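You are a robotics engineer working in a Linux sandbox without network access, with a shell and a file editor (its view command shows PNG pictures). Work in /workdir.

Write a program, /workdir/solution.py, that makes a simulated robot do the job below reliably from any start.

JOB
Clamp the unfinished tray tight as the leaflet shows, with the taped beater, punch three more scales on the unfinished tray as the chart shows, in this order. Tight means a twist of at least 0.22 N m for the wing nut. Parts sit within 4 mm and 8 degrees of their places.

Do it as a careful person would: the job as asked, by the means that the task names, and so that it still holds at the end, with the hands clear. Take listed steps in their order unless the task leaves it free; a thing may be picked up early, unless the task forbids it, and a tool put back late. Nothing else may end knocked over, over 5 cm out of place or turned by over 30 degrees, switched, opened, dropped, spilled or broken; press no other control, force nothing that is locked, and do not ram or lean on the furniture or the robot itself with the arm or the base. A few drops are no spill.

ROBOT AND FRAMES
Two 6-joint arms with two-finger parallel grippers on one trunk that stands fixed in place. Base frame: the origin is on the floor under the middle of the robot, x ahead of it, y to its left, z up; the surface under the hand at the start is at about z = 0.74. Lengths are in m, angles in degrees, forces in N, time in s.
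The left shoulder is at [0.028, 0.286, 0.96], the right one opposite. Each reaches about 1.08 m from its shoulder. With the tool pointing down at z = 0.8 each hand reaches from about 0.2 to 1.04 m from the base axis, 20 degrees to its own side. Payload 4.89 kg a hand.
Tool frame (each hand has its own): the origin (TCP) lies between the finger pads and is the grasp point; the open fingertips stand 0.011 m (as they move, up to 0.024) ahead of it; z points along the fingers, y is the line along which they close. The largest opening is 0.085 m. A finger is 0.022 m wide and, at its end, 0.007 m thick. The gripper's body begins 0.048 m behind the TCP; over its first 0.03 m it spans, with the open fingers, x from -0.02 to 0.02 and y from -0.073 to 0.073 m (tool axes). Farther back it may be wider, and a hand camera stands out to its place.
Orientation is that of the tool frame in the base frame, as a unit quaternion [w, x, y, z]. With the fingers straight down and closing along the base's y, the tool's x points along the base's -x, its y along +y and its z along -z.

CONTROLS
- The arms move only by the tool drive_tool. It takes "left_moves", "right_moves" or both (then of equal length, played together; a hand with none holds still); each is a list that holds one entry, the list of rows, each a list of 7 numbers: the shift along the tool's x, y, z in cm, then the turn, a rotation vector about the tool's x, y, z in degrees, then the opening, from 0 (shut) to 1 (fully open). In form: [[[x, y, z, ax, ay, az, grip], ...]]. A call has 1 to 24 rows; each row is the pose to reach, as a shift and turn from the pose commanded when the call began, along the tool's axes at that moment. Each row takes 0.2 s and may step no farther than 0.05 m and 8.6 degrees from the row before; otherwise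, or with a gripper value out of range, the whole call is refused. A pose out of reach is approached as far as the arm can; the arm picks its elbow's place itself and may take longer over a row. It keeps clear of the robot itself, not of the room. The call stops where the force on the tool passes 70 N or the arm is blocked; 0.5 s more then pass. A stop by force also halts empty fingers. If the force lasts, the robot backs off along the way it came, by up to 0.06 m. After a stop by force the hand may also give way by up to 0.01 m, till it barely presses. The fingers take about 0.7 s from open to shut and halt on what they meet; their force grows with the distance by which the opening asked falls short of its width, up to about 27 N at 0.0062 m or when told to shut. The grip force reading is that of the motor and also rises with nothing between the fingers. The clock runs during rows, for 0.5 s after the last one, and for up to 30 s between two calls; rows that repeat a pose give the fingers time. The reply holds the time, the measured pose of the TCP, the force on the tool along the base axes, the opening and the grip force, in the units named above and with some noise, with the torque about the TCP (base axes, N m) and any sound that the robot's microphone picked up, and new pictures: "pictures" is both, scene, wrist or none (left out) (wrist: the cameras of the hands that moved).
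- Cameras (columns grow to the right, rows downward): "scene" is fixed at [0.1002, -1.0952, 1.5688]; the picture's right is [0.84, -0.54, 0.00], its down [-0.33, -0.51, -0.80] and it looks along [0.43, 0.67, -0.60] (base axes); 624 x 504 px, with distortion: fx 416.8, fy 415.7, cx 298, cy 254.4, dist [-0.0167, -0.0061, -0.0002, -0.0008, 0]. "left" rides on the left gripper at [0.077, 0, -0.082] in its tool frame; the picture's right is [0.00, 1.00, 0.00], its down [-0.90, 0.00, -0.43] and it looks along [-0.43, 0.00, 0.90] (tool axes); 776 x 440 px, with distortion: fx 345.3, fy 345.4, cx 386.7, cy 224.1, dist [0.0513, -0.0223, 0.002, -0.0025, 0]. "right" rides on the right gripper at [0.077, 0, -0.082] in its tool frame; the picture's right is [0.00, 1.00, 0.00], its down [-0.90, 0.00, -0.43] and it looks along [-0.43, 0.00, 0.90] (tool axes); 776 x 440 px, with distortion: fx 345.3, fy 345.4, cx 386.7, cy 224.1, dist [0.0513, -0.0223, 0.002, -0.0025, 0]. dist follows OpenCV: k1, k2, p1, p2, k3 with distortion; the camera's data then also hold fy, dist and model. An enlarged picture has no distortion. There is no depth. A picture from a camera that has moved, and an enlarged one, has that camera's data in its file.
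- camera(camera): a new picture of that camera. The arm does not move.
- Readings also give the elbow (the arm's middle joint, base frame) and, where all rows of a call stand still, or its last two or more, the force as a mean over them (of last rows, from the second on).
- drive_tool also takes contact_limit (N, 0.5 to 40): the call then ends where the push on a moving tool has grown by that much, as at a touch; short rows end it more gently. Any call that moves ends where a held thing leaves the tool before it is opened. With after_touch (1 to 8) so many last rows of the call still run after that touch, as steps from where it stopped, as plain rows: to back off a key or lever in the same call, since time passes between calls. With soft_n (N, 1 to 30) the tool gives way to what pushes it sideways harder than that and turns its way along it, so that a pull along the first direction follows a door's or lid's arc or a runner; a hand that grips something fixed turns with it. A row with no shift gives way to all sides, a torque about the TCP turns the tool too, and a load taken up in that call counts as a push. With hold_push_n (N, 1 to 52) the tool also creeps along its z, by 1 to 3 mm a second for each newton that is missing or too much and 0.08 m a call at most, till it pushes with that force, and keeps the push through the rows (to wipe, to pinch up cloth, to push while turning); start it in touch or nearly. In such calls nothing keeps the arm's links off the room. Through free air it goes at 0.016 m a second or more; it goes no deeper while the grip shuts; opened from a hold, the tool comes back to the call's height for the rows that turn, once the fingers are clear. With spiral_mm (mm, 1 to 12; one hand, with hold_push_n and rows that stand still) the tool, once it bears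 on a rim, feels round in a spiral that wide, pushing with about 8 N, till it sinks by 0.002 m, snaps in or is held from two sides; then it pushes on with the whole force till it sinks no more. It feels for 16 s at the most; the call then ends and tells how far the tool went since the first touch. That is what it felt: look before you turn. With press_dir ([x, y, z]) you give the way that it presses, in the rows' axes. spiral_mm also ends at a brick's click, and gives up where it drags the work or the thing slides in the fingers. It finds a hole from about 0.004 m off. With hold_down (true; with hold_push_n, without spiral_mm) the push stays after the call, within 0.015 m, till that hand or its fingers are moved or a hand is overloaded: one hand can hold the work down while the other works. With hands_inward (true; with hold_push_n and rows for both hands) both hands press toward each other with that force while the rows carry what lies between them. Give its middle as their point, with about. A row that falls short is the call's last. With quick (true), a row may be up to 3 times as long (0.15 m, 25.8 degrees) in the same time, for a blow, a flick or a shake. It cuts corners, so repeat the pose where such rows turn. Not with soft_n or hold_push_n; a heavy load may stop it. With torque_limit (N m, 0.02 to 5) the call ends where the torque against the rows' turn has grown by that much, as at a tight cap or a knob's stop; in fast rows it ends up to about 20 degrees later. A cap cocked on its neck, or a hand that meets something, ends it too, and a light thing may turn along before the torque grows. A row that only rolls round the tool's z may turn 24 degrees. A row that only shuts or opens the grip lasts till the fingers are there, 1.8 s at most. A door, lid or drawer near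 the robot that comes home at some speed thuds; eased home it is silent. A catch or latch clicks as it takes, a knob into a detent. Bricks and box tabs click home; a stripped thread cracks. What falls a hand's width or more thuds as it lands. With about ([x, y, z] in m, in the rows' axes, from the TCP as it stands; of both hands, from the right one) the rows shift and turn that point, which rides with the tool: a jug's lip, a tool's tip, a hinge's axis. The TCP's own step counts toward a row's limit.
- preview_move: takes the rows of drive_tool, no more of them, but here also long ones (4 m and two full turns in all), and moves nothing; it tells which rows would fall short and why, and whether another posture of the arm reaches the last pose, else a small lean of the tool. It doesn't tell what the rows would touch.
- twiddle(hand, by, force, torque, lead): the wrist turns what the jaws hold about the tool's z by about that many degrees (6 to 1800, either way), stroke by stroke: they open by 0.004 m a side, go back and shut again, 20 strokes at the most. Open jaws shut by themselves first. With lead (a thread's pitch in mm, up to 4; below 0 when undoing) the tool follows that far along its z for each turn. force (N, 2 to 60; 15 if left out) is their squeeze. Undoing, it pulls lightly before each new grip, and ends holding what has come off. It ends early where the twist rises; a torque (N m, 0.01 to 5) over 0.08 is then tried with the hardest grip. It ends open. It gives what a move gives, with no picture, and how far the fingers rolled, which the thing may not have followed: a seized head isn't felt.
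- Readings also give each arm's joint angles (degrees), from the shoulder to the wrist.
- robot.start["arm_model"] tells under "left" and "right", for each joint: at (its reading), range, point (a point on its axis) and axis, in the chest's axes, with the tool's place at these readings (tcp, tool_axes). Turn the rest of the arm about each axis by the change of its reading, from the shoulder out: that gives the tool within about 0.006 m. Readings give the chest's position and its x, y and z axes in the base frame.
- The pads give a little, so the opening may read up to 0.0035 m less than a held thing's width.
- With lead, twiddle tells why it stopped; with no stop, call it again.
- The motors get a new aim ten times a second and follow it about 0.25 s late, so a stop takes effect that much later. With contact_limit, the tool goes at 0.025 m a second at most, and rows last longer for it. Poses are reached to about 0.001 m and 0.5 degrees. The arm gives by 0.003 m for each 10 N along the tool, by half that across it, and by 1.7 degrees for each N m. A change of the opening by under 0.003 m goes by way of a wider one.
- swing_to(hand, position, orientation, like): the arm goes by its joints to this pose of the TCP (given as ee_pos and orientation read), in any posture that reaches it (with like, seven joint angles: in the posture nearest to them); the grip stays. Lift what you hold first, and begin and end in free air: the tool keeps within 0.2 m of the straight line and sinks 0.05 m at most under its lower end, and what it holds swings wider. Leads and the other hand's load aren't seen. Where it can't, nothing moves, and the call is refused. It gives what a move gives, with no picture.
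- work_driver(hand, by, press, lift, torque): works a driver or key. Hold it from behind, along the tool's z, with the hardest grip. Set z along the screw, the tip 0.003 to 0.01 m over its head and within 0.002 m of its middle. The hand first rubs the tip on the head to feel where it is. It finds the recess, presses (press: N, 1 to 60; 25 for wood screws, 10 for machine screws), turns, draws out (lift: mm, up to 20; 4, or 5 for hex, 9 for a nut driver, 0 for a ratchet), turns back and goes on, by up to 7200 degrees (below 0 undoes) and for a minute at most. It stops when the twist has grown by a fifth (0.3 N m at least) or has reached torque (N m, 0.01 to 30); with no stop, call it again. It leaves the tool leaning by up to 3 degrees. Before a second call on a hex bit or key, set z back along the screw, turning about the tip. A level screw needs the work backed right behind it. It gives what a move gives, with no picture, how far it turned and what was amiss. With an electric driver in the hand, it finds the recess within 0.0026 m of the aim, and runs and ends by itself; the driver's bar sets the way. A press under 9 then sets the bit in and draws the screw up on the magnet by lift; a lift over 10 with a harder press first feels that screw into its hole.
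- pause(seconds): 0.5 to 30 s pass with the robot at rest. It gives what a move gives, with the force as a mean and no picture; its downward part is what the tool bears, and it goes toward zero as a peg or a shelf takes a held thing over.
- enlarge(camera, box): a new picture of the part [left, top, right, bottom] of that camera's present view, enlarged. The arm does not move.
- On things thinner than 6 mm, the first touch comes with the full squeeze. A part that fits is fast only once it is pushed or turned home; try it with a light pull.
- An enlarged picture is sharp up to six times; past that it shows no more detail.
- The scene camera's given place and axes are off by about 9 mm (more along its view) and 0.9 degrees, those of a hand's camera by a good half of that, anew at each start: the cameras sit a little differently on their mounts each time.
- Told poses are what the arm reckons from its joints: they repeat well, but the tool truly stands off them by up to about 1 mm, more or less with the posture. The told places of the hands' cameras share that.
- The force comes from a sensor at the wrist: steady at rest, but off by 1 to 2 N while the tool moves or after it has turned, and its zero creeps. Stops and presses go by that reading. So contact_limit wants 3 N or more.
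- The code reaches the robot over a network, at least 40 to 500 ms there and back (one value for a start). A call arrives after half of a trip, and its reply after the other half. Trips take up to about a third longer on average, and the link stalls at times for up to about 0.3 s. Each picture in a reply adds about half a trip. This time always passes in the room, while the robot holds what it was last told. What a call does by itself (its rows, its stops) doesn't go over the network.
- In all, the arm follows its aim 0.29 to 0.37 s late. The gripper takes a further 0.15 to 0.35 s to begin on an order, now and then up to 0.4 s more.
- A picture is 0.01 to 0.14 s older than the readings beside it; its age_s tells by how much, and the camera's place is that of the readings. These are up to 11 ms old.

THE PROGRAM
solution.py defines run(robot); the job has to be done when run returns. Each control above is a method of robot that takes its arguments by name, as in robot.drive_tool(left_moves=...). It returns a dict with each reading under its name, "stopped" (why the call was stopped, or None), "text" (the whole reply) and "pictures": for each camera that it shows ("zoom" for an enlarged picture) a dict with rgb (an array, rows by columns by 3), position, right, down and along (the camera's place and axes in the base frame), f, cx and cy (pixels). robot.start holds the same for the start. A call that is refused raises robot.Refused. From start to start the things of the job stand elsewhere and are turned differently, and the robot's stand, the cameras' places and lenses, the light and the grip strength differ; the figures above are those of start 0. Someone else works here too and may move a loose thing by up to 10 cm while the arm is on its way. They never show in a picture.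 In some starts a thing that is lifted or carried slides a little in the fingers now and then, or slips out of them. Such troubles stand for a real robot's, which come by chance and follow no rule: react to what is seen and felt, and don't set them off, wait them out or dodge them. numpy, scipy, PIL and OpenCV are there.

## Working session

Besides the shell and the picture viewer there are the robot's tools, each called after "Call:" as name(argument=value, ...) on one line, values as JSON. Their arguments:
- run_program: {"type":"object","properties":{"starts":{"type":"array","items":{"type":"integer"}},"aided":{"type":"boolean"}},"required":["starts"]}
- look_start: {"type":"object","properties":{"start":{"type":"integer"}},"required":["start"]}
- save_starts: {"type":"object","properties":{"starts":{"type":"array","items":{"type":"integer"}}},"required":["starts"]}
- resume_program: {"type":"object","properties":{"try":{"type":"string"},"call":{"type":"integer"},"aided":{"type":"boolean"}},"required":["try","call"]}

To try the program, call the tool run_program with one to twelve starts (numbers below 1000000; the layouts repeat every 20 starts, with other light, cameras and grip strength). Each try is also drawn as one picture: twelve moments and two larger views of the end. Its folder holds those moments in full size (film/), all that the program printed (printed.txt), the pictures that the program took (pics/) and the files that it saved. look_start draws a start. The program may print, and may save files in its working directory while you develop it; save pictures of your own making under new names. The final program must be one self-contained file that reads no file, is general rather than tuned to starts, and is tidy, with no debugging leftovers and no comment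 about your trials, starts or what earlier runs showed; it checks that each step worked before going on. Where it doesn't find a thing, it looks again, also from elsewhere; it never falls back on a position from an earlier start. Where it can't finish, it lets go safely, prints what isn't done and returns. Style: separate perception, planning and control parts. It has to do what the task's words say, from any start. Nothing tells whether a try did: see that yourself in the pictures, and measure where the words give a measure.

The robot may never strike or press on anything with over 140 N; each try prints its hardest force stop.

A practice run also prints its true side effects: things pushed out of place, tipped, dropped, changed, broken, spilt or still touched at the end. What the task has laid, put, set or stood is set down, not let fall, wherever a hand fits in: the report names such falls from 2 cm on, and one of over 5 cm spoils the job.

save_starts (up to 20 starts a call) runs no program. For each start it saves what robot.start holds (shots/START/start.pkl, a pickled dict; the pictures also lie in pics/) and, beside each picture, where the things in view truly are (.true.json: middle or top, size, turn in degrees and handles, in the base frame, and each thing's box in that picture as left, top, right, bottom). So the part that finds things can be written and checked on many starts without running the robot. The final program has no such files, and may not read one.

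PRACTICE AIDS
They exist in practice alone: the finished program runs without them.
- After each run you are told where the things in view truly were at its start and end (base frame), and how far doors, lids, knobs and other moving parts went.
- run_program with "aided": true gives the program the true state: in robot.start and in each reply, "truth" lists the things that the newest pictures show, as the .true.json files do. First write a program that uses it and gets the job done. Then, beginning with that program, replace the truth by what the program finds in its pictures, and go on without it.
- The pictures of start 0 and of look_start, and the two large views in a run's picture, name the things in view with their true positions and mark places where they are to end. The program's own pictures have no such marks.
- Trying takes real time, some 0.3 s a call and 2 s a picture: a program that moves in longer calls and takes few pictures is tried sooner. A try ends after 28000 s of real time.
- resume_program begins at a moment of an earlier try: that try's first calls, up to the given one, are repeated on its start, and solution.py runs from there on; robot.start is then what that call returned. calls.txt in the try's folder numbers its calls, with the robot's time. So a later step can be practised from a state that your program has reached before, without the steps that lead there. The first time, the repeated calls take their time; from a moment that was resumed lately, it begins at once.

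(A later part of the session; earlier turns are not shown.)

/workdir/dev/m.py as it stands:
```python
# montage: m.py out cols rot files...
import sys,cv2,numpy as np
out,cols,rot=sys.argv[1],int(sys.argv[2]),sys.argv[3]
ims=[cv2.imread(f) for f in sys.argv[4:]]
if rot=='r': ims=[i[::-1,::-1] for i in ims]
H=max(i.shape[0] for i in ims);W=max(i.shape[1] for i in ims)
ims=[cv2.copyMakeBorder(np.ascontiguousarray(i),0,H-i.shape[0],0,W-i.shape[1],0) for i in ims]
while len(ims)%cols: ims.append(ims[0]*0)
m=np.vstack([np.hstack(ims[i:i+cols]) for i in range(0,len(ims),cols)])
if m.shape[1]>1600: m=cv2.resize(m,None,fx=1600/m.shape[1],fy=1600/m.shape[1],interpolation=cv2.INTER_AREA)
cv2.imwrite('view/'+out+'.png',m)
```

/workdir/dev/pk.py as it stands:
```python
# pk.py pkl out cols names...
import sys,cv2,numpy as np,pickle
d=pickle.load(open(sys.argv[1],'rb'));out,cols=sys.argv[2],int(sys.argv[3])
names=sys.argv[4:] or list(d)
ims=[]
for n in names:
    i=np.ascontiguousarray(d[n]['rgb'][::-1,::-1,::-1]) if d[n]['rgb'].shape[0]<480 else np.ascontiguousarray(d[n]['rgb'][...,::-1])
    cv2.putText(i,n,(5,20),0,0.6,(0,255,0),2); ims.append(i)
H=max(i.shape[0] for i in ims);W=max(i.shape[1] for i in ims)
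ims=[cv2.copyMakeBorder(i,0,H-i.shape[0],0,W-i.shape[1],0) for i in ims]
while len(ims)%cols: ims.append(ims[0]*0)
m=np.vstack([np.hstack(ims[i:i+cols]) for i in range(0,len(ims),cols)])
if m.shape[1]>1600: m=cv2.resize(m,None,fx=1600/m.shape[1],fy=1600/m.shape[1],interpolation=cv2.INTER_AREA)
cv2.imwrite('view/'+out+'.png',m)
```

```bash
cd /workdir
cat > dev/ctl0.py <<'E'
import numpy as np, cv2, pickle
from scipy.spatial.transform import Rotation as Rot
np.set_printoptions(precision=4,suppress=True,linewidth=150)
def rot(axis,deg): return Rot.from_rotvec(np.asarray(axis,float)*np.radians(deg)).as_matrix()
X,Y,Z=np.eye(3)
def hd(a): return np.array([np.cos(np.radians(a)),np.sin(np.radians(a)),0])
def wrap(a,p=360): return (a+p/2)%p-p/2
DOWN=np.diag([-1.,1,-1])
def att(yaw,lean=0,toward=None):
    t=yaw if toward is None else toward
    return rot(hd(t-90),lean)@rot(Z,yaw)@DOWN
def q2R(q): return Rot.from_quat([q[1],q[2],q[3],q[0]]).as_matrix()
def R2q(R):
    q=Rot.from_matrix(R).as_quat(); return [float(q[3]),float(q[0]),float(q[1]),float(q[2])]
CAM=np.array([0.077,0,-0.082])
BASE={'left':np.array([.06,.42,.96]),'right':np.array([.06,-.42,.96])}
def split(h,p,R):
    ax=np.cross(-Z,R[:,2]); s=np.linalg.norm(ax); sw=ax/max(s,1e-9)*np.arctan2(s,-R[2,2])
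    T=Rot.from_rotvec(sw).as_matrix().T@R@DOWN
    W=p-0.242*R[:,2]-BASE[h]; psi=np.degrees(np.arctan2(W[1],W[0])+(1 if h=='left' else -1)*np.arcsin(min(1,.134/np.hypot(*W[:2]))))
    return np.r_[p,np.degrees(sw[:2]),psi+wrap(np.degrees(np.arctan2(T[1,0],T[0,0]))-psi)]
def join(s): return s[:3],Rot.from_rotvec([s[3],s[4],0],degrees=True).as_matrix()@rot(Z,s[5])@DOWN
class Rig:
    def __init__(s,robot): s.r=robot; s.last=robot.start; s.out={}
    def save(s): pickle.dump(s.out,open('o.pkl','wb'))
    def truth(s,*names,cam='scene'):
        for t in s.r.camera(camera=cam)['truth']:
            if any(n in t['name'] for n in names): print('  T',t['name'],t['centre'],t['yaw'],t['tilt'],t['foot_top_z'])
    def scene(s,name,P,k=5):
        c=s.r.start['pictures'].get('scene') or s.r.camera(camera='scene')['pictures']['scene']
        d=np.array(P)-c['position']; z=d@c['along']; u,v=c['cx']+c['f']*(d@c['right'])/z, c['cy']+c['f']*(d@c['down'])/z
        w,h=312/k,252/k
        s.out[name]=s.r.enlarge(camera='scene',box=[int(u-w),int(v-h),int(u+w),int(v+h)])['pictures']['zoom']
class Arm:
    def __init__(s,rig,h,grip=None): s.g=rig; s.h=h; s.grip=min(1,rig.last[h+'_width']/.085) if grip is None else grip
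    p=property(lambda s:np.array(s.g.last[s.h+'_ee_pos'])); R=property(lambda s:q2R(s.g.last[s.h+'_orientation']))
    F=property(lambda s:np.array(s.g.last[s.h+'_ft_force'])); T=property(lambda s:np.array(s.g.last[s.h+'_ft_torque'])); w=property(lambda s:s.g.last[s.h+'_width'])
    def say(s,tag):
        L=s.g.last; ex=[l for l in L['text'].split('\n') if not l.startswith(('time_s','left_','right_','chest','left joints','right joints'))]
        print(tag,L['time_s'],s.p,split(s.h,s.p,s.R)[3:].round(1),'F',s.F,'T',s.T,'w',s.w,L[s.h+'_grip_force'],*ex)
    def rows(s,poses):
        p0,R0=s.p,s.R
        return [[float(x) for x in (*(R0.T@(p-p0)*100),*Rot.from_matrix(R0.T@R).as_rotvec(degrees=True),s.grip)] for p,R in poses]
    def raw(s,rows,**kw):
        s.g.last=s.g.r.drive_tool(**{s.h+'_moves':[[[float(x) for x in r] for r in rows]]},**kw); return s.g.last['stopped']
    def play(s,poses,**kw):
        for i in range(0,len(poses),22):
            if s.raw(s.rows(poses[i:i+22]),**kw):
                if not kw: s.say('STOP')
                return s.g.last['stopped']
    def move(s,p=None,R=None,step=0.04,astep=7,hold=0,**kw):
        a=split(s.h,s.p,s.R); b=split(s.h,s.p if p is None else np.array(p,float),s.R if R is None else R)
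        n=max(1,int(np.ceil(max(np.linalg.norm((b-a)[:3])/step,np.linalg.norm((b-a)[3:])/astep))))
        w=np.ones(n) if n<2 or kw else np.r_[.33,.67,np.ones(n-2),.67,.33]
        t=np.cumsum(w)/w.sum()
        st=s.play([join(a+(b-a)*k) for k in list(t)+[1]*hold],**kw)
        if not st and not kw and np.linalg.norm(s.p-b[:3])>0.008: s.say('SHORT')
        return st
    def jaw(s,w): s.grip=min(1,w/.085); s.raw([[0]*6+[s.grip]])
    def pause(s,t=0.5): s.g.last=s.g.r.pause(seconds=t)
    def look(s,target,dist,yaw=0,pitch=0):
        R=att(yaw,pitch-25.5); s.move(np.array(target)-R@[-0.431,0,0.902]*dist-R@CAM,R,hold=1)
    def shot(s,name,P,k):
        c=s.R.T@(np.array(P)-s.p)-CAM; z=c@[-.431,0,.902]; u=386.7+345.3*c[1]/z; v=224.1+345.3*(c@[-.902,0,-.431])/z
        w,hh=388/k,220/k; u=min(max(u,w),776-w); v=min(max(v,hh),440-hh)
        r=s.g.r.enlarge(camera=s.h,box=[int(u-w),int(v-hh),int(u+w),int(v+hh)]); pic=r['pictures']['zoom']; pic['ee']=(s.p,s.R); s.g.out[name]=pic
        return r
E
cat dev/ctl0.py > solution.py; cat >> solution.py <<'E'
def run(robot):
    g=Rig(robot); L=Arm(g,'left'); A=Arm(g,'right')
    B=np.array([.455,-.13,0]); pad=np.array([.694,-.155,0]); tr=np.array([.7292,-.612,0])
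    L.move([.4,.4,1.1],DOWN)
    A.move(pad+[0,-.066,.85],DOWN); A.say('above'); A.pause(); A.say('p'); A.pause(); A.say('p')
    A.jaw(.075); A.say('jaw')
    A.move(pad+[0,-.066,.765],DOWN); A.say('down')
    A.move(pad+[0,-.066,.745],DOWN,step=.002,contact_limit=4); A.say('touch'); A.pause(); A.say('p')
    A.move(pad+[0,-.066,.7635],DOWN); A.say('down')
    A.jaw(0); A.say('grip')
    A.move(pad+[0,-.066,.85],DOWN); A.say('up'); A.pause(); A.say('p')
    A.move(B+[0,-.066,.85],DOWN); g.truth('pad')
    A.move(B+[0,-.066,.815],DOWN); A.say('pre')
    A.move(B+[0,-.066,.785],DOWN,step=.003,contact_limit=6); A.say('touch'); g.truth('pad')
    A.jaw(.07); A.move(B+[0,-.066,.95]); g.truth('pad')
    az=135; R=att(az+90+180,45,az+180)
    gp=tr+hd(az)*.150+Z*.775
    A.move(gp-R[:,2]*.06+Z*.1,R); A.jaw(.035)
    print(robot.preview_move(right_moves=[A.rows([(gp,R),(gp+[.5,0,0],R),(np.array([.25,-.45,.9]),R),(gp,att(200))])]))
    A.move(gp-R[:,2]*.06,R); A.say('pre')
    A.move(gp,R,step=.005,contact_limit=4); A.say('in'); g.scene('in',gp); A.shot('inh',gp,2.5)
    A.jaw(0); A.say('grip'); A.pause(); A.say('p'); g.truth('tray'); g.scene('grip',gp); A.shot('griph',gp,2.5)
    A.move(gp+Z*.06,R,step=.01); A.say('up'); A.pause(); A.say('p'); g.truth('tray');g.scene('up',gp+Z*.05); A.shot('uph',A.p,2.5)
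    A.pause(5); A.say('p'); g.truth('tray')
    g.save()
E
```

```text
(no output)
```

Call:
run_program(starts=[8], aided=true)

```text
start 8: the program ran to its end; ended at 58 s after 39 calls; force stops 0; side effects: none; picture: runs/007_start8/film.png
truly, at the start (base frame, m): ring pad middle [0.694, -0.155, 0.747], turned -172.0 degrees; unfinished tray middle [0.729, -0.612, 0.761], turned -92.0 degrees; clamp strap middle [0.304, -0.046, 0.746], turned -41.0 degrees; clamp strap middle [0.349, -0.402, 0.746], turned -36.0 degrees; wing nut middle [0.294, 0.052, 0.753], turned 45.0 degrees; wing nut middle [0.454, -0.404, 0.753], turned 147.0 degrees; taped beater middle [0.524, 0.15, 0.755], turned -8.0 degrees; orange punch middle [0.639, 0.03, 0.796], turned 0.0 degrees; clamping leaflet middle [0.914, -0.184, 0.873], turned -90.0 degrees
truly, at the end (base frame, m): ring pad middle [0.455, -0.131, 0.777], turned -172.0 degrees; unfinished tray middle [0.725, -0.706, 0.761], turned -93.0 degrees; clamp strap middle [0.304, -0.046, 0.746], turned -41.0 degrees; clamp strap middle [0.349, -0.402, 0.746], turned -36.0 degrees; wing nut middle [0.294, 0.052, 0.753], turned 45.0 degrees; taped beater middle [0.524, 0.15, 0.755], turned -8.0 degrees; clamping leaflet middle [0.914, -0.184, 0.873], turned -90.0 degrees
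 0.784]
{'stopped': None, 'text': 'right hand would fall short: row 2, 3, 4 (row 2: joint 3 at its end (1 is at the shoulder); short by 0.04 m and 0.0 degrees; another posture of the arm reaches the last pose)', 'right hand would fall short': 'row 2, 3, 4 (row 2: joint 3 at its end (1 is at the shoulder); short by 0.04 m and 0.0 degrees; another posture of the arm reaches the last pose)', 'truth': [{'name': 'ring pad', 'centre': [0.455, -0.131, 0.777], 'size': [0.183, 0.183, 0.014], 'yaw': -172.0, 'tilt': 0, 'foot_top_z': [0.77, 0.784]}, {'name': 'unfinished tray', 'centre': [0.729, -0.612, 0.761], 'size': [0.322, 0.322, 0.042], 'yaw': -92.0, 'tilt': 0, 'foot_top_z': [0.74, 0.782]}, {'name': 'clamp strap', 'centre': [0.304, -0.046, 0.746], 'size': [0.066, 0.024, 0.012], 'yaw': -41.0, 'tilt': 0, 'foot_top_z': [0.74, 0.752]}, {'name': 'clamp strap', 'centre': [0.349, -0.402, 0.746], 'size': [0.066, 0.024, 0.012], 'yaw': -36.0, 'tilt': 0, 'foot_top_z': [0.74, 0.752]}, {'name': 'wing nut', 'centre': [0.294, 0.052, 0.753], 'size': [0.046, 0.021, 0.026], 'yaw': 45.0, 'tilt': 0, 'foot_top_z': [0.74, 0.766]}, {'name': 'wing nut', 'centre': [0.454, -0.404, 0.753], 'size': [0.046, 0.021, 0.026], 'yaw': 147.0, 'tilt': 0, 'foot_top_z': [0.74, 0.766]}, {'name': 'taped beater', 'centre': [0.524, 0.15, 0.755], 'size': [0.358, 0.047, 0.03], 'yaw': -8.0, 'tilt': 0, 'foot_top_z': [0.74, 0.77]}, {'name': 'clamping leaflet', 'centre': [0.914, -0.184, 0.873], 'size': [0.42, 0.193, 0.265], 'yaw': -90.0, 'tilt': 0, 'foot_top_z': [0.74, 1.005]}], 'pictures': {}}
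pre 38.9 [ 0.5933 -0.4753  0.8175] [-31.7 -32.   45.1] F [ 0.  -0.3 -0.7] T [-0.04 -0.05  0.06] w 0.0354 0.2
in 42.4 [ 0.6228 -0.5061  0.7745] [-31.8 -31.8  44.9] F [-0.1 -0.2  0.4] T [0.04 0.03 0.03] w 0.0354 0.1
grip 44.8 [ 0.6228 -0.506   0.7745] [-31.7 -32.   45.1] F [ 0.2 -0.5  0.5] T [0.07 0.07 0.01] w 0.0 20.5
p 45.9 [ 0.6228 -0.506   0.7745] [-31.7 -32.   45.1] F [ 0.3 -0.3  0.9] T [ 0.08  0.11 -0.01] w 0.0 21.3
  T unfinished tray [0.725, -0.706, 0.761] -93.0 0 [0.74, 0.782]
up 49.5 [ 0.6228 -0.5061  0.8353] [-31.7 -32.   45.1] F [ 0.1  0.3 -0.6] T [-0.05 -0.03 -0.04] w 0.0 20.7
p 50.7 [ 0.6229 -0.5061  0.8353] [-31.7 -32.   45.1] F [ 0.   0.4 -0.5] T [-0.06 -0.02 -0.05] w 0.0 20.2
  T unfinished tray [0.725, -0.706, 0.761] -93.0 0 [0.74, 0.782]
p 57.3 [ 0.6229 -0.5061  0.8353] [-31.7 -32.   45.1] F [ 0.   0.1 -0.4] T [-0.03 -0.01 -0.04] w 0.0 20.7
  T unfinished tray [0.725, -0.706, 0.761] -93.0 0 [0.74, 0.782]
```

```bash
cd /workdir; head -16 runs/007_start8/printed.txt | cut -c1-420; python3 dev/pk.py runs/007_start8/o.pkl a 2 in inh
```

```text
above 5.3 [ 0.6941 -0.2205  0.8506] [ 0. -0. -0.] F [-0.1 -0.1  0.8] T [ 0.   -0.04  0.01] w 0.0853 0.1
p 6.5 [ 0.6939 -0.221   0.85  ] [ 0. -0. -0.] F [-0.1 -0.1  0.4] T [ 0.01 -0.03  0.02] w 0.0853 0.1
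p 7.7 [ 0.694 -0.221  0.85 ] [ 0. -0. -0.] F [ 0.  -0.2  0.5] T [ 0.03 -0.03  0.02] w 0.0853 0.0
jaw 9.1 [ 0.694 -0.221  0.85 ] [ 0. -0. -0.] F [-0.2 -0.3  0.6] T [ 0.02 -0.05  0.03] w 0.0751 0.1
down 11.0 [ 0.6939 -0.2208  0.7651] [ 0. -0.  0.] F [ 0.1 -0.4 -0.2] T [ 0.03 -0.02  0.03] w 0.0751 0.2
touch 13.2 [ 0.6942 -0.2207  0.7548] [ 0. -0. -0.] F [0.2 0.6 1.2] T [-0.08  0.01  0.02] w 0.0751 0.8 stopped in row 8 (right hand): the force on the tool changed by as much as was asked; the commanded pose now lies on the row's line, as far along as the tool got
p 14.4 [ 0.6942 -0.2207  0.7548] [ 0. -0. -0.] F [0.4 0.4 0.7] T [-0.06  0.06  0.02] w 0.0751 0.3
down 15.5 [ 0.6938 -0.2215  0.7633] [ 0.  -0.  -0.1] F [ 0.1  0.1 -0.4] T [-0.01  0.02 -0.02] w 0.0751 0.0
grip 17.7 [ 0.6938 -0.2211  0.7636] [ 0. -0. -0.] F [-0.3  0.5  0.6] T [-0.13 -0.1   0.03] w 0.052 27.9
up 19.5 [ 0.6941 -0.2206  0.8498] [-0.2 -0.  -0. ] F [ 0.   0.  -2.5] T [-0.1  -0.01 -0.02] w 0.052 27.3
p 20.7 [ 0.6943 -0.221   0.8498] [-0.2 -0.   0. ] F [-0.2 -0.1 -2. ] T [-0.1  -0.04 -0.02] w 0.052 28.3
  T ring pad [0.455, -0.131, 0.834] -172.0 0 [0.826, 0.842]
pre 24.9 [ 0.4549 -0.1961  0.8152] [ 0.1 -0.1 -0.1] F [ 0.   0.8 -0.9] T [-0.24  0.    0.  ] w 0.052 27.5
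touch 27.7 [ 0.4549 -0.1962  0.7936] [ 0.1 -0.1 -0.1] F [-0.1 -0.7 -2. ] T [ 0.01  0.   -0.01] w 0.052 27.4 stopped in row 11 (right hand): the force on the tool changed by as much as was asked; the commanded pose now lies on the row's line, as far along as the tool got
  T ring pad [0.455, -0.131, 0.777] -172.0 0 [0.77, 0.784]
  T ring pad [0.455, -0.131, 0.777] -172.0 0 [0.77, 0.784]
```

View /workdir/view/a.png

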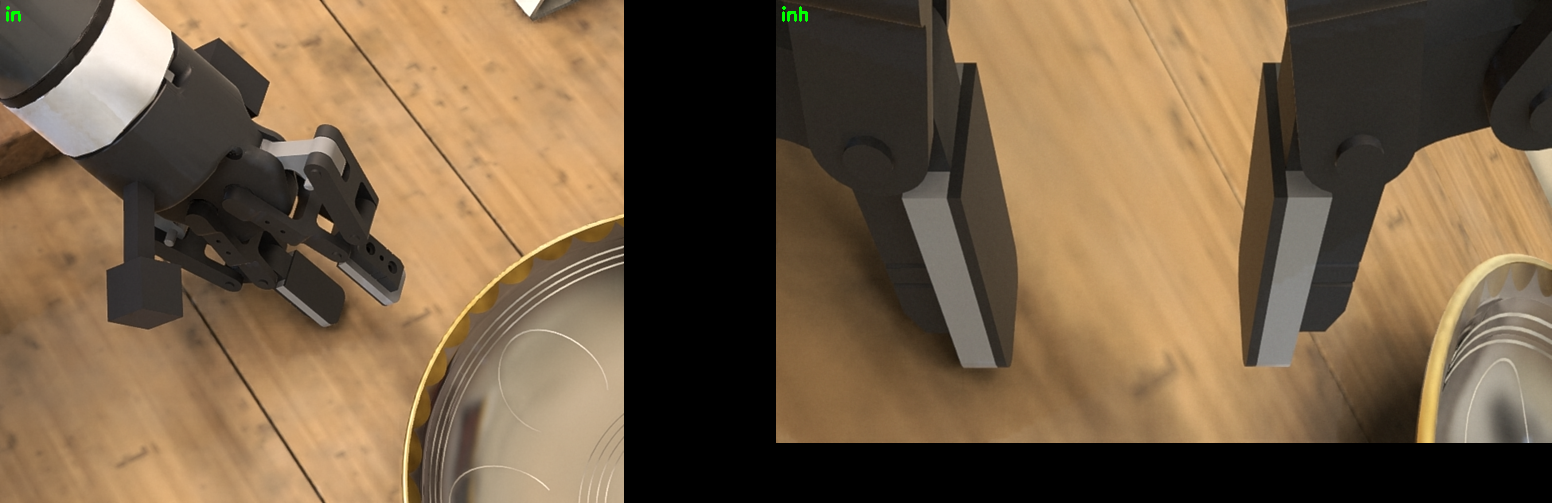

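```bash
cd /workdir; cat >> dev/ctl0.py <<'E'
def get(g,name,near=None,cam='scene'):
    c=[t for t in g.r.camera(camera=cam)['truth'] if name in t['name']]
    if near is not None: c.sort(key=lambda t:np.linalg.norm(np.array(t['centre'][:2])-near[:2]))
    return np.r_[c[0]['centre'][:2],0],c[0]['yaw']
E
cat dev/ctl0.py > solution.py; cat >> solution.py <<'E'
def run(robot):
    g=Rig(robot); L=Arm(g,'left'); A=Arm(g,'right')
    B=np.array([.455,-.13,0])
    tr,yaw=get(g,'tray'); print(tr,yaw)
    az=135; R=att(az+90+180,45,az+180)
    gp=tr+hd(az)*.150+Z*.775
    A.move(gp-R[:,2]*.06,R); A.say('pre')
    A.move(gp,R,step=.005,contact_limit=4); A.say('in'); g.scene('in',gp); A.shot('inh',gp,2.5)
    A.jaw(0); A.say('grip'); A.pause(); A.say('p'); g.truth('tray'); A.shot('griph',gp,2.5)
    A.move(gp+Z*.06,R,step=.01); A.say('up'); A.pause(); A.say('p'); g.truth('tray'); A.shot('uph',A.p,2.5)
    A.pause(5); A.say('p'); g.truth('tray')
    A.move(gp+Z*.16,R,step=.02)
    A.move(B+hd(az)*.15+Z*.935,R,step=.02); A.say('over'); g.truth('tray')
    A.move(B+hd(az)*.15+Z*.85,R,step=.01); A.say('over'); g.truth('tray')
    A.move(B+hd(az)*.15+Z*.81,R,step=.003,contact_limit=7); A.say('down'); g.truth('tray')
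    A.jaw(.03); g.truth('tray'); A.move(A.p-R[:,2]*.06);A.move(A.p+Z*.1); g.truth('tray')
    g.save()
E
cat runs/007_start8/calls.txt | tr '\n' ';'
```

```text
1 2.4 s drive_tool;2 5.3 s drive_tool;3 6.5 s pause;4 7.7 s pause;5 9.1 s drive_tool;6 11.0 s drive_tool;7 13.2 s drive_tool;8 14.4 s pause;9 15.5 s drive_tool;10 17.7 s drive_tool;11 19.5 s drive_tool;12 20.7 s pause;13 23.5 s drive_tool;14 23.7 s camera;15 24.9 s drive_tool;16 27.7 s drive_tool;17 27.9 s camera;18 29.4 s drive_tool;19 31.5 s drive_tool;20 31.7 s camera;21 35.2 s drive_tool;22 36.9 s drive_tool;23 37.0 s preview_move;24 38.9 s drive_tool;25 42.4 s drive_tool;26 42.6 s enlarge;27 43.0 s enlarge;28 44.8 s drive_tool;29 45.9 s pause;30 46.1 s camera;31 46.4 s enlarge;32 46.7 s enlarge;33 49.5 s drive_tool;34 50.7 s pause;35 50.9 s camera;36 51.2 s enlarge;37 51.5 s enlarge;38 57.3 s pause;39 57.5 s camera;
```

Call:
resume_program(try="007_start8", call=24, aided=true)

```text
start 8: the program ran to its end; ended at 84 s after 29 calls; force stops 0; side effects: none; picture: runs/008_start8/film.png
truly, at the start (base frame, m): ring pad middle [0.694, -0.155, 0.747], turned -172.0 degrees; unfinished tray middle [0.729, -0.612, 0.761], turned -92.0 degrees; clamp strap middle [0.304, -0.046, 0.746], turned -41.0 degrees; clamp strap middle [0.349, -0.402, 0.746], turned -36.0 degrees; wing nut middle [0.294, 0.052, 0.753], turned 45.0 degrees; wing nut middle [0.454, -0.404, 0.753], turned 147.0 degrees; taped beater middle [0.524, 0.15, 0.755], turned -8.0 degrees; orange punch middle [0.639, 0.03, 0.796], turned 0.0 degrees; clamping leaflet middle [0.914, -0.184, 0.873], turned -90.0 degrees
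truly, at the end (base frame, m): ring pad middle [0.455, -0.131, 0.777], turned -172.0 degrees; unfinished tray middle [0.457, -0.127, 0.805], turned -91.0 degrees; clamp strap middle [0.304, -0.046, 0.746], turned -41.0 degrees; clamp strap middle [0.349, -0.402, 0.746], turned -36.0 degrees; wing nut middle [0.294, 0.052, 0.753], turned 45.0 degrees; wing nut middle [0.454, -0.404, 0.753], turned 147.0 degrees; taped beater middle [0.524, 0.15, 0.755], turned -8.0 degrees; orange punch middle [0.639, 0.03, 0.796], turned 0.0 degrees
[ 0.725 -0.706  0.   ] -93.0
pre 41.1 [ 0.588  -0.5705  0.8176] [-31.7 -32.   45.1] F [ 0.3 -0.3 -0.9] T [-0.06  0.    0.03] w 0.0354 0.0
in 44.6 [ 0.6189 -0.6001  0.7751] [-31.7 -32.   45.1] F [-0.2 -0.3  0.5] T [ 0.06 -0.01  0.03] w 0.0354 0.0
grip 47.1 [ 0.6194 -0.6     0.7756] [-33.2 -32.6  44. ] F [ 0.1 -2.3  2.3] T [-0.29 -0.96 -0.22] w 0.0051 25.8
p 48.3 [ 0.6193 -0.5998  0.7756] [-33.2 -32.6  44. ] F [ 0.4 -2.2  2.2] T [-0.33 -0.93 -0.27] w 0.0051 26.1
  T unfinished tray [0.726, -0.706, 0.762] -93.0 0 [0.739, 0.784]
up 51.5 [ 0.6201 -0.6002  0.8343] [-30.6 -30.7  45.8] F [-0.7 -1.  -4.6] T [0.48 0.3  0.09] w 0.0027 23.6
p 52.7 [ 0.6199 -0.6006  0.8339] [-30.6 -30.7  45.8] F [-0.9 -0.9 -4.1] T [0.51 0.33 0.1 ] w 0.0027 23.8
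  T unfinished tray [0.727, -0.702, 0.799] -91.0 9 [0.744, 0.853]
p 59.0 [ 0.6199 -0.6006  0.8339] [-30.6 -30.7  45.8] F [-0.7 -0.6 -4. ] T [0.47 0.36 0.06] w 0.0027 24.0
  T unfinished tray [0.727, -0.702, 0.799] -91.0 9 [0.744, 0.853]
over 70.2 [ 0.3489 -0.0239  0.9354] [-31.9 -31.8  44.9] F [-0.7 -0.9 -3.7] T [0.55 0.37 0.11] w 0.0027 23.2
  T unfinished tray [0.456, -0.127, 0.905] -92.0 7 [0.857, 0.953]
over 73.6 [ 0.3496 -0.0233  0.8503] [-31.9 -31.8  44.9] F [-0.7 -0.5 -3.4] T [0.51 0.41 0.09] w 0.0027 23.7
  T unfinished tray [0.456, -0.126, 0.82] -92.0 7 [0.772, 0.867]
down 77.4 [ 0.3482 -0.0231  0.819 ] [-34.6 -35.5  44.5] F [ 0.1 -1.   0.6] T [-0.34 -0.53 -0.11] w 0.0031 24.0 stopped in row 14 (right hand): the force on the tool changed by as much as was asked; the commanded pose now lies on the row's line, as far along as the tool got
  T unfinished tray [0.457, -0.127, 0.805] -92.0 0 [0.783, 0.827]
  T unfinished tray [0.457, -0.127, 0.805] -91.0 0 [0.784, 0.826]
  T unfinished tray [0.457, -0.127, 0.805] -91.0 0 [0.784, 0.826]
```

```bash
cd /workdir; D=$(ls -d runs/* | tail -1); python3 dev/pk.py $D/o.pkl a 2
```

```text
(no output)
```

View /workdir/view/a.png

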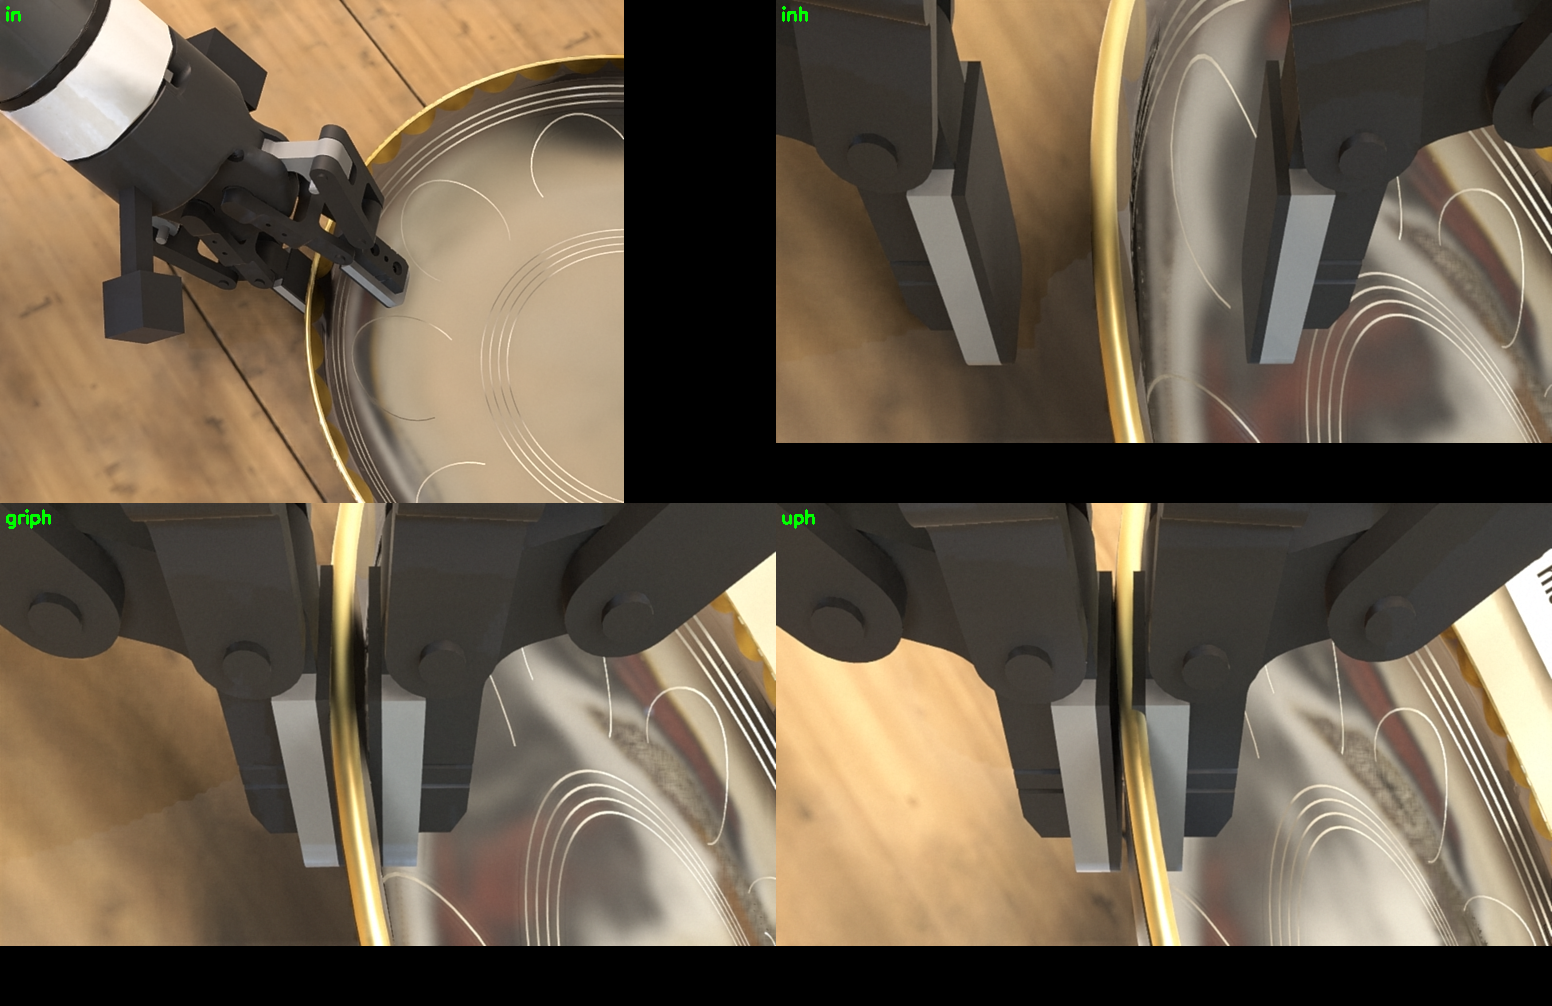

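```bash
cd /workdir; cat dev/ctl0.py > solution.py; cat >> solution.py <<'E'
def run(robot):
    g=Rig(robot); L=Arm(g,'left'); A=Arm(g,'right')
    B=np.array([.455,-.13,0])
    tr,yaw=get(g,'tray'); print(tr,yaw)
    az=135; R=att(az+90+180,52,az+180)
    gp=tr+hd(az)*.150+Z*.7755
    A.move(gp-R[:,2]*.06,R)
    A.move(gp,R,step=.005,contact_limit=4); A.say('in')
    A.jaw(0); A.say('grip'); g.truth('tray'); A.shot('griph',gp,2.5)
    A.move(gp+Z*.06,R,step=.01); A.say('up'); g.truth('tray'); A.shot('uph',A.p,2.5)
    A.move(gp+Z*.16,R,step=.02)
    A.move(B+hd(az)*.15+Z*.935,R,step=.03); g.truth('tray')
    A.move(B+hd(az)*.15+Z*.84,R,step=.02); A.say('over'); g.truth('tray')
    A.move(B+hd(az)*.15+Z*.81,R,step=.003,contact_limit=5); A.say('down'); g.truth('tray')
    A.jaw(.03); A.move(A.p-R[:,2]*.06);A.move(A.p+Z*.1); g.truth('tray')
    for s,yaw,side in((np.array([.349,-.402,0]),-36,-1),(np.array([.304,-.046,0]),-41,1)):
        st=B+Y*.179*side
        A.move(s+Z*.92,att(yaw)); A.jaw(.045); A.move(s+Z*.766,hold=1); A.jaw(0); A.say('strap'); A.move(s+Z*.92); A.say('up')
        Rs=att(90*side)
        A.move(st+Z*.92,Rs); A.move(st+Z*.895,Rs,hold=1); A.shot(f'strap{side}',A.p-Z*.02,2.2); g.truth('strap')
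        A.move(st+Z*.845,Rs,step=.003,contact_limit=5); A.say('down'); g.truth('strap')
        A.jaw(.04); A.move(st+Z*.92); A.shot(f'on{side}',st+Z*.84,3)
    n=np.array([.454,-.404,0]); st=B-Y*.179
    A.move(n+Z*.93,att(57)); A.jaw(.062); A.move(n+Z*.768,step=.005,contact_limit=5); A.say('nut'); A.jaw(0); A.say('nut'); A.move(n+Z*.93)
    A.move(st+Z*.93,att(90)); A.move(st+Z*.90,hold=1); A.shot('nut',A.p-Z*.02,2.2); g.truth('nut')
    A.move(st+Z*.87,step=.002,contact_limit=4); A.say('down'); g.truth('nut'); A.shot('nuton',A.p-Z*.02,2.2)
    g.save()
E
```

```text
(no output)
```

Call:
resume_program(try="007_start8", call=24, aided=true)

```text
start 8: the program ran to its end; ended at 143 s after 62 calls; force stops 1, the hardest at 70 N; side effects: none; picture: runs/009_start8/film.png
truly, at the start (base frame, m): ring pad middle [0.694, -0.155, 0.747], turned -172.0 degrees; unfinished tray middle [0.729, -0.612, 0.761], turned -92.0 degrees; clamp strap middle [0.304, -0.046, 0.746], turned -41.0 degrees; clamp strap middle [0.349, -0.402, 0.746], turned -36.0 degrees; wing nut middle [0.294, 0.052, 0.753], turned 45.0 degrees; wing nut middle [0.454, -0.404, 0.753], turned 147.0 degrees; taped beater middle [0.524, 0.15, 0.755], turned -8.0 degrees; orange punch middle [0.639, 0.03, 0.796], turned 0.0 degrees; clamping leaflet middle [0.914, -0.184, 0.873], turned -90.0 degrees
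truly, at the end (base frame, m): ring pad middle [0.456, -0.131, 0.777], turned -172.0 degrees; unfinished tray middle [0.467, -0.124, 0.807], turned -93.0 degrees; clamp strap middle [0.438, 0.105, 0.746], turned -8.0 degrees; clamp strap middle [0.417, -0.383, 0.746], turned -31.0 degrees; wing nut middle [0.294, 0.052, 0.753], turned 45.0 degrees; wing nut middle [0.466, -0.385, 0.753], turned 57.0 degrees; taped beater middle [0.524, 0.151, 0.755], turned -8.0 degrees; orange punch middle [0.639, 0.03, 0.796], turned 0.0 degrees
 0.4] T [ 0.15 -0.16 -0.03] w 0.0241 27.8
up 82.2 [ 0.3495 -0.4017  0.92  ] [  0.2  -0.1 -35.7] F [-0.8 -1.2 -2.2] T [ 0.22 -0.13 -0.04] w 0.0241 27.8
  T clamp strap [0.304, -0.046, 0.746] -41.0 0 [0.74, 0.752]
  T clamp strap [0.455, -0.309, 0.876] -90.0 0 [0.87, 0.882]
down 91.1 [ 0.4556 -0.3091  0.8513] [ -0.2  -0.1 -90. ] F [-0.2  0.  -0.2] T [-0.01 -0.02 -0.02] w 0.0241 27.7 stopped in row 17 (right hand): the force on the tool changed by as much as was asked; the commanded pose now lies on the row's line, as far along as the tool got
  T clamp strap [0.304, -0.046, 0.746] -41.0 0 [0.74, 0.752]
  T clamp strap [0.456, -0.309, 0.832] -90.0 0 [0.825, 0.838]
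strap 103.8 [ 0.3024 -0.0452  0.7676] [  0.2  -0.8 -41. ] F [-5.7  2.9  7.2] T [ 0.11 -0.16  0.06] w 0.0241 27.5
up 105.8 [ 0.3074 -0.0468  0.9179] [ -0.   -0.1 -41.3] F [ 0.8  0.  -2.8] T [-0.03  0.14 -0.05] w 0.0241 27.5
  T clamp strap [0.455, 0.051, 0.874] 90.0 1 [0.867, 0.88]
  T clamp strap [0.411, -0.379, 0.746] -31.0 0 [0.74, 0.752]
down 114.5 [0.455  0.0494 0.8875] [-0.5 -0.2 90.2] F [-0.2 -0.7  0.4] T [ 0.08 -0.01  0.01] w 0.0241 27.6 stopped in row 5 (right hand): the force on the tool changed by as much as was asked; the commanded pose now lies on the row's line, as far along as the tool got
  T clamp strap [0.455, 0.051, 0.866] 90.0 1 [0.859, 0.872]
  T clamp strap [0.411, -0.379, 0.746] -31.0 0 [0.74, 0.752]
nut 131.3 [ 0.4544 -0.4039  0.7705] [ 0.1  0.2 56.9] F [0.2 0.1 0.9] T [0.01 0.06 0.01] w 0.0619 0.6 stopped in row 11 (right hand): the force on the tool changed by as much as was asked; the commanded pose now lies on the row's line, as far along as the tool got
nut 132.9 [ 0.4543 -0.4034  0.7759] [ 0.6  0.8 56.9] F [-0.1 -0.7  1.4] T [ 0.01 -0.02 -0.01] w 0.0129 0.1 stops so far: 1, the hardest at 70 N stopped in row 1 (right hand): the force on the tool passed its limit at 70 N (the readings are from after the stop); the commanded pose is now the measured one
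  T wing nut [0.294, 0.052, 0.753] 45.0 0 [0.74, 0.766]
  T wing nut [0.466, -0.385, 0.753] 57.0 0 [0.74, 0.766]
down 142.0 [ 0.4543 -0.3092  0.884 ] [ 0.1 -0.1 90.2] F [1.2 0.4 0.1] T [-0.02  0.14 -0.02] w 0.0 22.0 stops so far: 1, the hardest at 70 N stopped in row 11 (right hand): the force on the tool changed by as much as was asked; the commanded pose now lies on the row's line, as far along as the tool got
  T wing nut [0.294, 0.052, 0.753] 45.0 0 [0.74, 0.766]
  T wing nut [0.466, -0.385, 0.753] 57.0 0 [0.74, 0.766]
```

```bash
cd /workdir; D=$(ls -d runs/* | tail -1); python3 dev/pk.py $D/o.pkl a 3 uph strap-1 on-1 on1 nut nuton; tail -1 $D/calls.txt; head -1 $D/calls.txt
```

```text
86 142.4 s enlarge
1 2.4 s drive_tool
```

View /workdir/view/a.png

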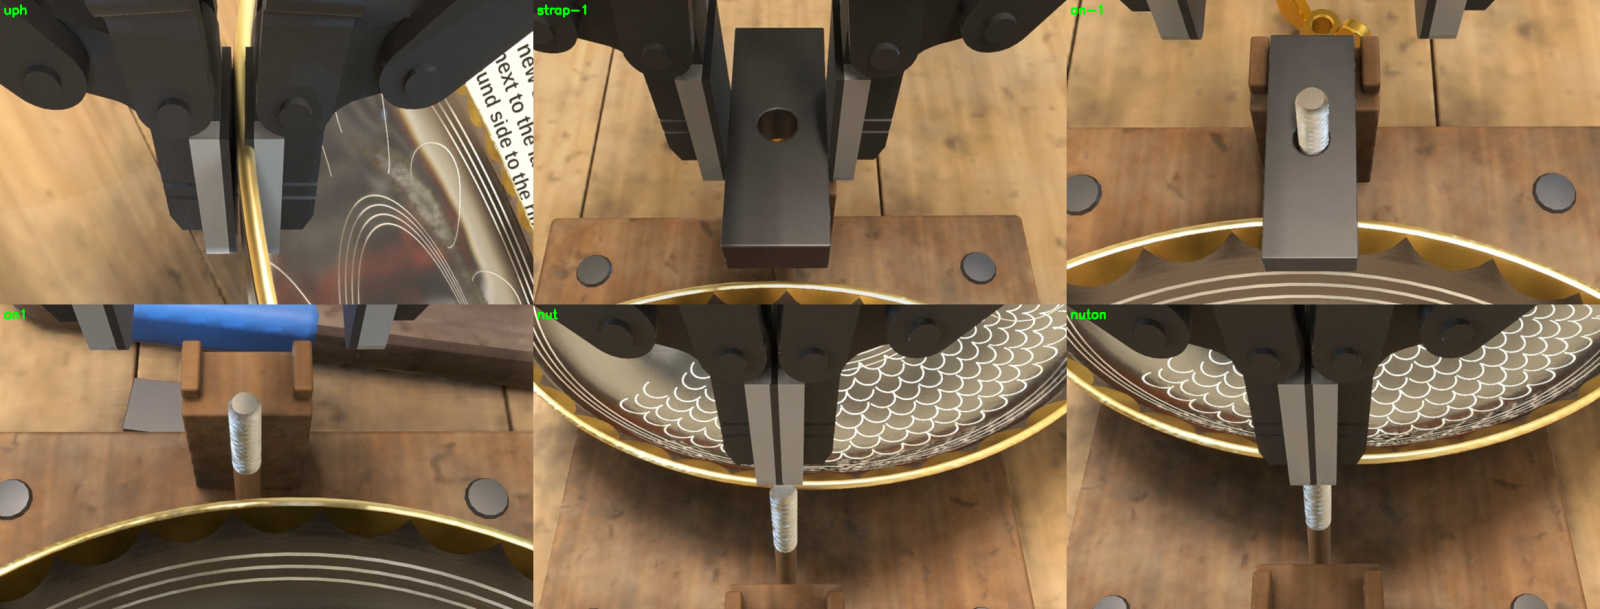

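```bash
cd /workdir; head -13 runs/009_start8/printed.txt | cut -c1-200; sed -n 40,62p runs/009_start8/calls.txt | tr '\n' ';'
cat dev/ctl0.py > solution.py; cat >> solution.py <<'E'
def run(robot):
    g=Rig(robot); L=Arm(g,'left'); A=Arm(g,'right')
    B=np.array([.4555,-.13,0])
    n=np.array([.454,-.404,0]); st=B-Y*.179
    A.move(n+Z*.93,att(57)); A.jaw(.058); A.move(n+Z*.768,step=.005,contact_limit=5); A.say('nut'); A.jaw(0); A.say('nut'); A.move(n+Z*.93)
    A.move(st+Z*.93,att(90)); A.move(st+Z*.90,hold=1); A.shot('nut',A.p-Z*.02,2.2); g.truth('nut')
    A.move(st+Z*.87,step=.002,contact_limit=4); A.say('down'); g.truth('nut'); A.shot('nuton',A.p-Z*.02,2.2)
    A.raw([[0]*7]*3,hold_push_n=5); A.say('push')
    A.raw([[0,0,0,0,0,15*(i+1),0] for i in range(12)],hold_push_n=5); A.say('turn'); g.truth('nut'); A.shot('t1',A.p-Z*.02,2.2)
    for i in range(4):
        g.last=robot.twiddle(hand='right',by=720 if i==0 else 1800,lead=1.25,torque=0.35); A.say('tw'); g.truth('nut'); A.shot(f'tw{i}',A.p-Z*.02,2.2)
    g.save()
E
```

```text
[ 0.725 -0.706  0.   ] -93.0
in 44.6 [ 0.6192 -0.6004  0.7755] [-37.  -36.6  44.7] F [-0.5 -0.2  0. ] T [ 0.01 -0.07  0.05] w 0.0354 0.1
grip 46.3 [ 0.6191 -0.6005  0.775 ] [-36.5 -36.5  44.5] F [-0.5 -0.6  0.5] T [0.4  0.04 0.01] w 0.0027 23.7
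  T unfinished tray [0.728, -0.706, 0.762] -92.0 1 [0.738, 0.787]
up 49.5 [ 0.6187 -0.5985  0.8358] [-37.5 -37.3  45.3] F [-0.8 -0.1 -4. ] T [0.46 0.38 0.06] w 0.0027 23.6
  T unfinished tray [0.729, -0.703, 0.825] -91.0 2 [0.797, 0.853]
  T unfinished tray [0.46, -0.131, 0.921] -92.0 2 [0.894, 0.948]
over 61.5 [ 0.349  -0.0237  0.8405] [-37.  -36.9  45. ] F [-0.4 -0.3 -3.6] T [0.51 0.46 0.03] w 0.0027 23.3
  T unfinished tray [0.46, -0.13, 0.826] -92.0 2 [0.799, 0.853]
down 64.6 [ 0.3486 -0.0235  0.8189] [-37.  -37.4  44.6] F [ 0.7 -0.3 -2.3] T [0.36 0.14 0.02] w 0.0027 23.7 stopped in row 10 (right hand): the force on the tool changed by as much as was asked; the c
  T unfinished tray [0.459, -0.13, 0.807] -92.0 1 [0.782, 0.831]
  T unfinished tray [0.459, -0.131, 0.805] -92.0 0 [0.784, 0.826]
strap 80.2 [ 0.349  -0.4026  0.7654] [  0.2  -0.2 -35.7] F [-1.  -1.1  0.4] T [ 0.15 -0.16 -0.03] w 0.0241 27.8
40 64.6 s drive_tool;41 64.8 s camera;42 66.3 s drive_tool;43 68.0 s drive_tool;44 69.9 s drive_tool;45 70.1 s camera;46 74.3 s drive_tool;47 75.7 s drive_tool;48 78.0 s drive_tool;49 80.2 s drive_tool;50 82.2 s drive_tool;51 85.1 s drive_tool;52 86.4 s drive_tool;53 86.6 s enlarge;54 86.9 s camera;55 91.1 s drive_tool;56 91.3 s camera;57 92.8 s drive_tool;58 94.5 s drive_tool;59 94.7 s enlarge;60 97.7 s drive_tool;61 99.1 s drive_tool;62 101.4 s drive_tool;
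```

Call:
resume_program(try="009_start8", call=58, aided=true)

```text
start 8: the program ran to its end; ended at 306 s after 29 calls; force stops 0; side effects: none; picture: runs/010_start8/film.png
truly, at the start (base frame, m): ring pad middle [0.694, -0.155, 0.747], turned -172.0 degrees; unfinished tray middle [0.729, -0.612, 0.761], turned -92.0 degrees; clamp strap middle [0.304, -0.046, 0.746], turned -41.0 degrees; clamp strap middle [0.349, -0.402, 0.746], turned -36.0 degrees; wing nut middle [0.294, 0.052, 0.753], turned 45.0 degrees; wing nut middle [0.454, -0.404, 0.753], turned 147.0 degrees; taped beater middle [0.524, 0.15, 0.755], turned -8.0 degrees; orange punch middle [0.639, 0.03, 0.796], turned 0.0 degrees; clamping leaflet middle [0.914, -0.184, 0.873], turned -90.0 degrees
truly, at the end (base frame, m): ring pad middle [0.455, -0.131, 0.777], turned -172.0 degrees; unfinished tray middle [0.459, -0.13, 0.805], turned -92.0 degrees; clamp strap middle [0.304, -0.046, 0.746], turned -41.0 degrees; clamp strap middle [0.339, -0.373, 0.746], turned 14.0 degrees; wing nut middle [0.294, 0.052, 0.753], turned 45.0 degrees; wing nut middle [0.455, -0.309, 0.851], turned 179.0 degrees; taped beater middle [0.524, 0.15, 0.755], turned -8.0 degrees; orange punch middle [0.639, 0.03, 0.796], turned 0.0 degrees
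nut 106.4 [ 0.4547 -0.404   0.7679] [ 0.1  0.1 57.1] F [-0.3 -0.2  0.6] T [ 0.07 -0.04  0.01] w 0.0581 0.1
nut 108.8 [ 0.4547 -0.4041  0.7681] [ 0.1 -0.1 57.1] F [-0.5 -0.3  0.2] T [ 0.04 -0.07  0.  ] w 0.0452 27.6
  T wing nut [0.294, 0.052, 0.753] 45.0 0 [0.74, 0.766]
  T wing nut [0.455, -0.31, 0.885] 180.0 1 [0.871, 0.898]
down 119.2 [ 0.4551 -0.3088  0.8735] [ 0.2 -0.3 89.7] F [ 0.1  0.3 -0.1] T [-0.03  0.14  0.02] w 0.0452 27.6 stopped in row 16 (right hand): the force on the tool changed by as much as was asked; the commanded pose now lies on the row's line, as far along as the tool got
  T wing nut [0.294, 0.052, 0.753] 45.0 0 [0.74, 0.766]
  T wing nut [0.455, -0.309, 0.858] 180.0 0 [0.845, 0.871]
push 121.2 [ 0.4552 -0.3088  0.8734] [ 0.2 -0.2 89.7] F [-3.9  1.2  5.7] T [0.01 0.11 0.02] w 0.0452 27.6
turn 124.5 [ 0.4548 -0.3096  0.8728] [ -0.2  -0.2 -89.8] F [-5.3 -4.2  3.8] T [ 0.18 -0.28  0.13] w 0.0452 27.5
  T wing nut [0.294, 0.052, 0.753] 45.0 0 [0.74, 0.766]
  T wing nut [0.455, -0.309, 0.858] 0.0 0 [0.845, 0.871]
tw 179.6 [ 0.455  -0.3088  0.8713] [ -0.6  -0.3 -90.1] F [-2.5 -2.2  0.3] T [ 0.28 -0.42  0.11] w 0.0673 0.0 fingers rolled: 720.0 strokes: 5
  T wing nut [0.294, 0.052, 0.753] 45.0 0 [0.74, 0.766]
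  T wing nut [0.455, -0.309, 0.855] 0.0 0 [0.842, 0.868]
tw 248.9 [ 0.4553 -0.3092  0.8706] [  -0.4   -0.2 -149.3] F [-2.5 -2.1  0.7] T [ 0.28 -0.4   0.11] w 0.0673 0.1 fingers rolled: 960.0 strokes: 6
  T wing nut [0.294, 0.052, 0.753] 45.0 0 [0.74, 0.766]
  T wing nut [0.455, -0.309, 0.852] 121.0 0 [0.839, 0.865]
tw 292.5 [ 0.4552 -0.3093  0.8677] [ -0.1   0.  -28.5] F [-1.1 -1.3  0.9] T [ 0.15 -0.2   0.18] w 0.0184 27.5 fingers rolled: 302.0 strokes: 3 stopped: the grip shut on nothing
  T wing nut [0.294, 0.052, 0.753] 45.0 0 [0.74, 0.766]
  T wing nut [0.455, -0.309, 0.851] 179.0 0 [0.838, 0.864]
tw 305.7 [ 0.4551 -0.3093  0.8679] [ -0.1   0.  -28.6] F [-1.2 -1.3  0.3] T [ 0.19 -0.21  0.06] w 0.0286 0.1 fingers rolled: 0.0 strokes: 2 stopped: the twist at the wrist rose to the torque asked for
  T wing nut [0.294, 0.052, 0.753] 45.0 0 [0.74, 0.766]
  T wing nut [0.455, -0.309, 0.851] 179.0 0 [0.838, 0.864]
```

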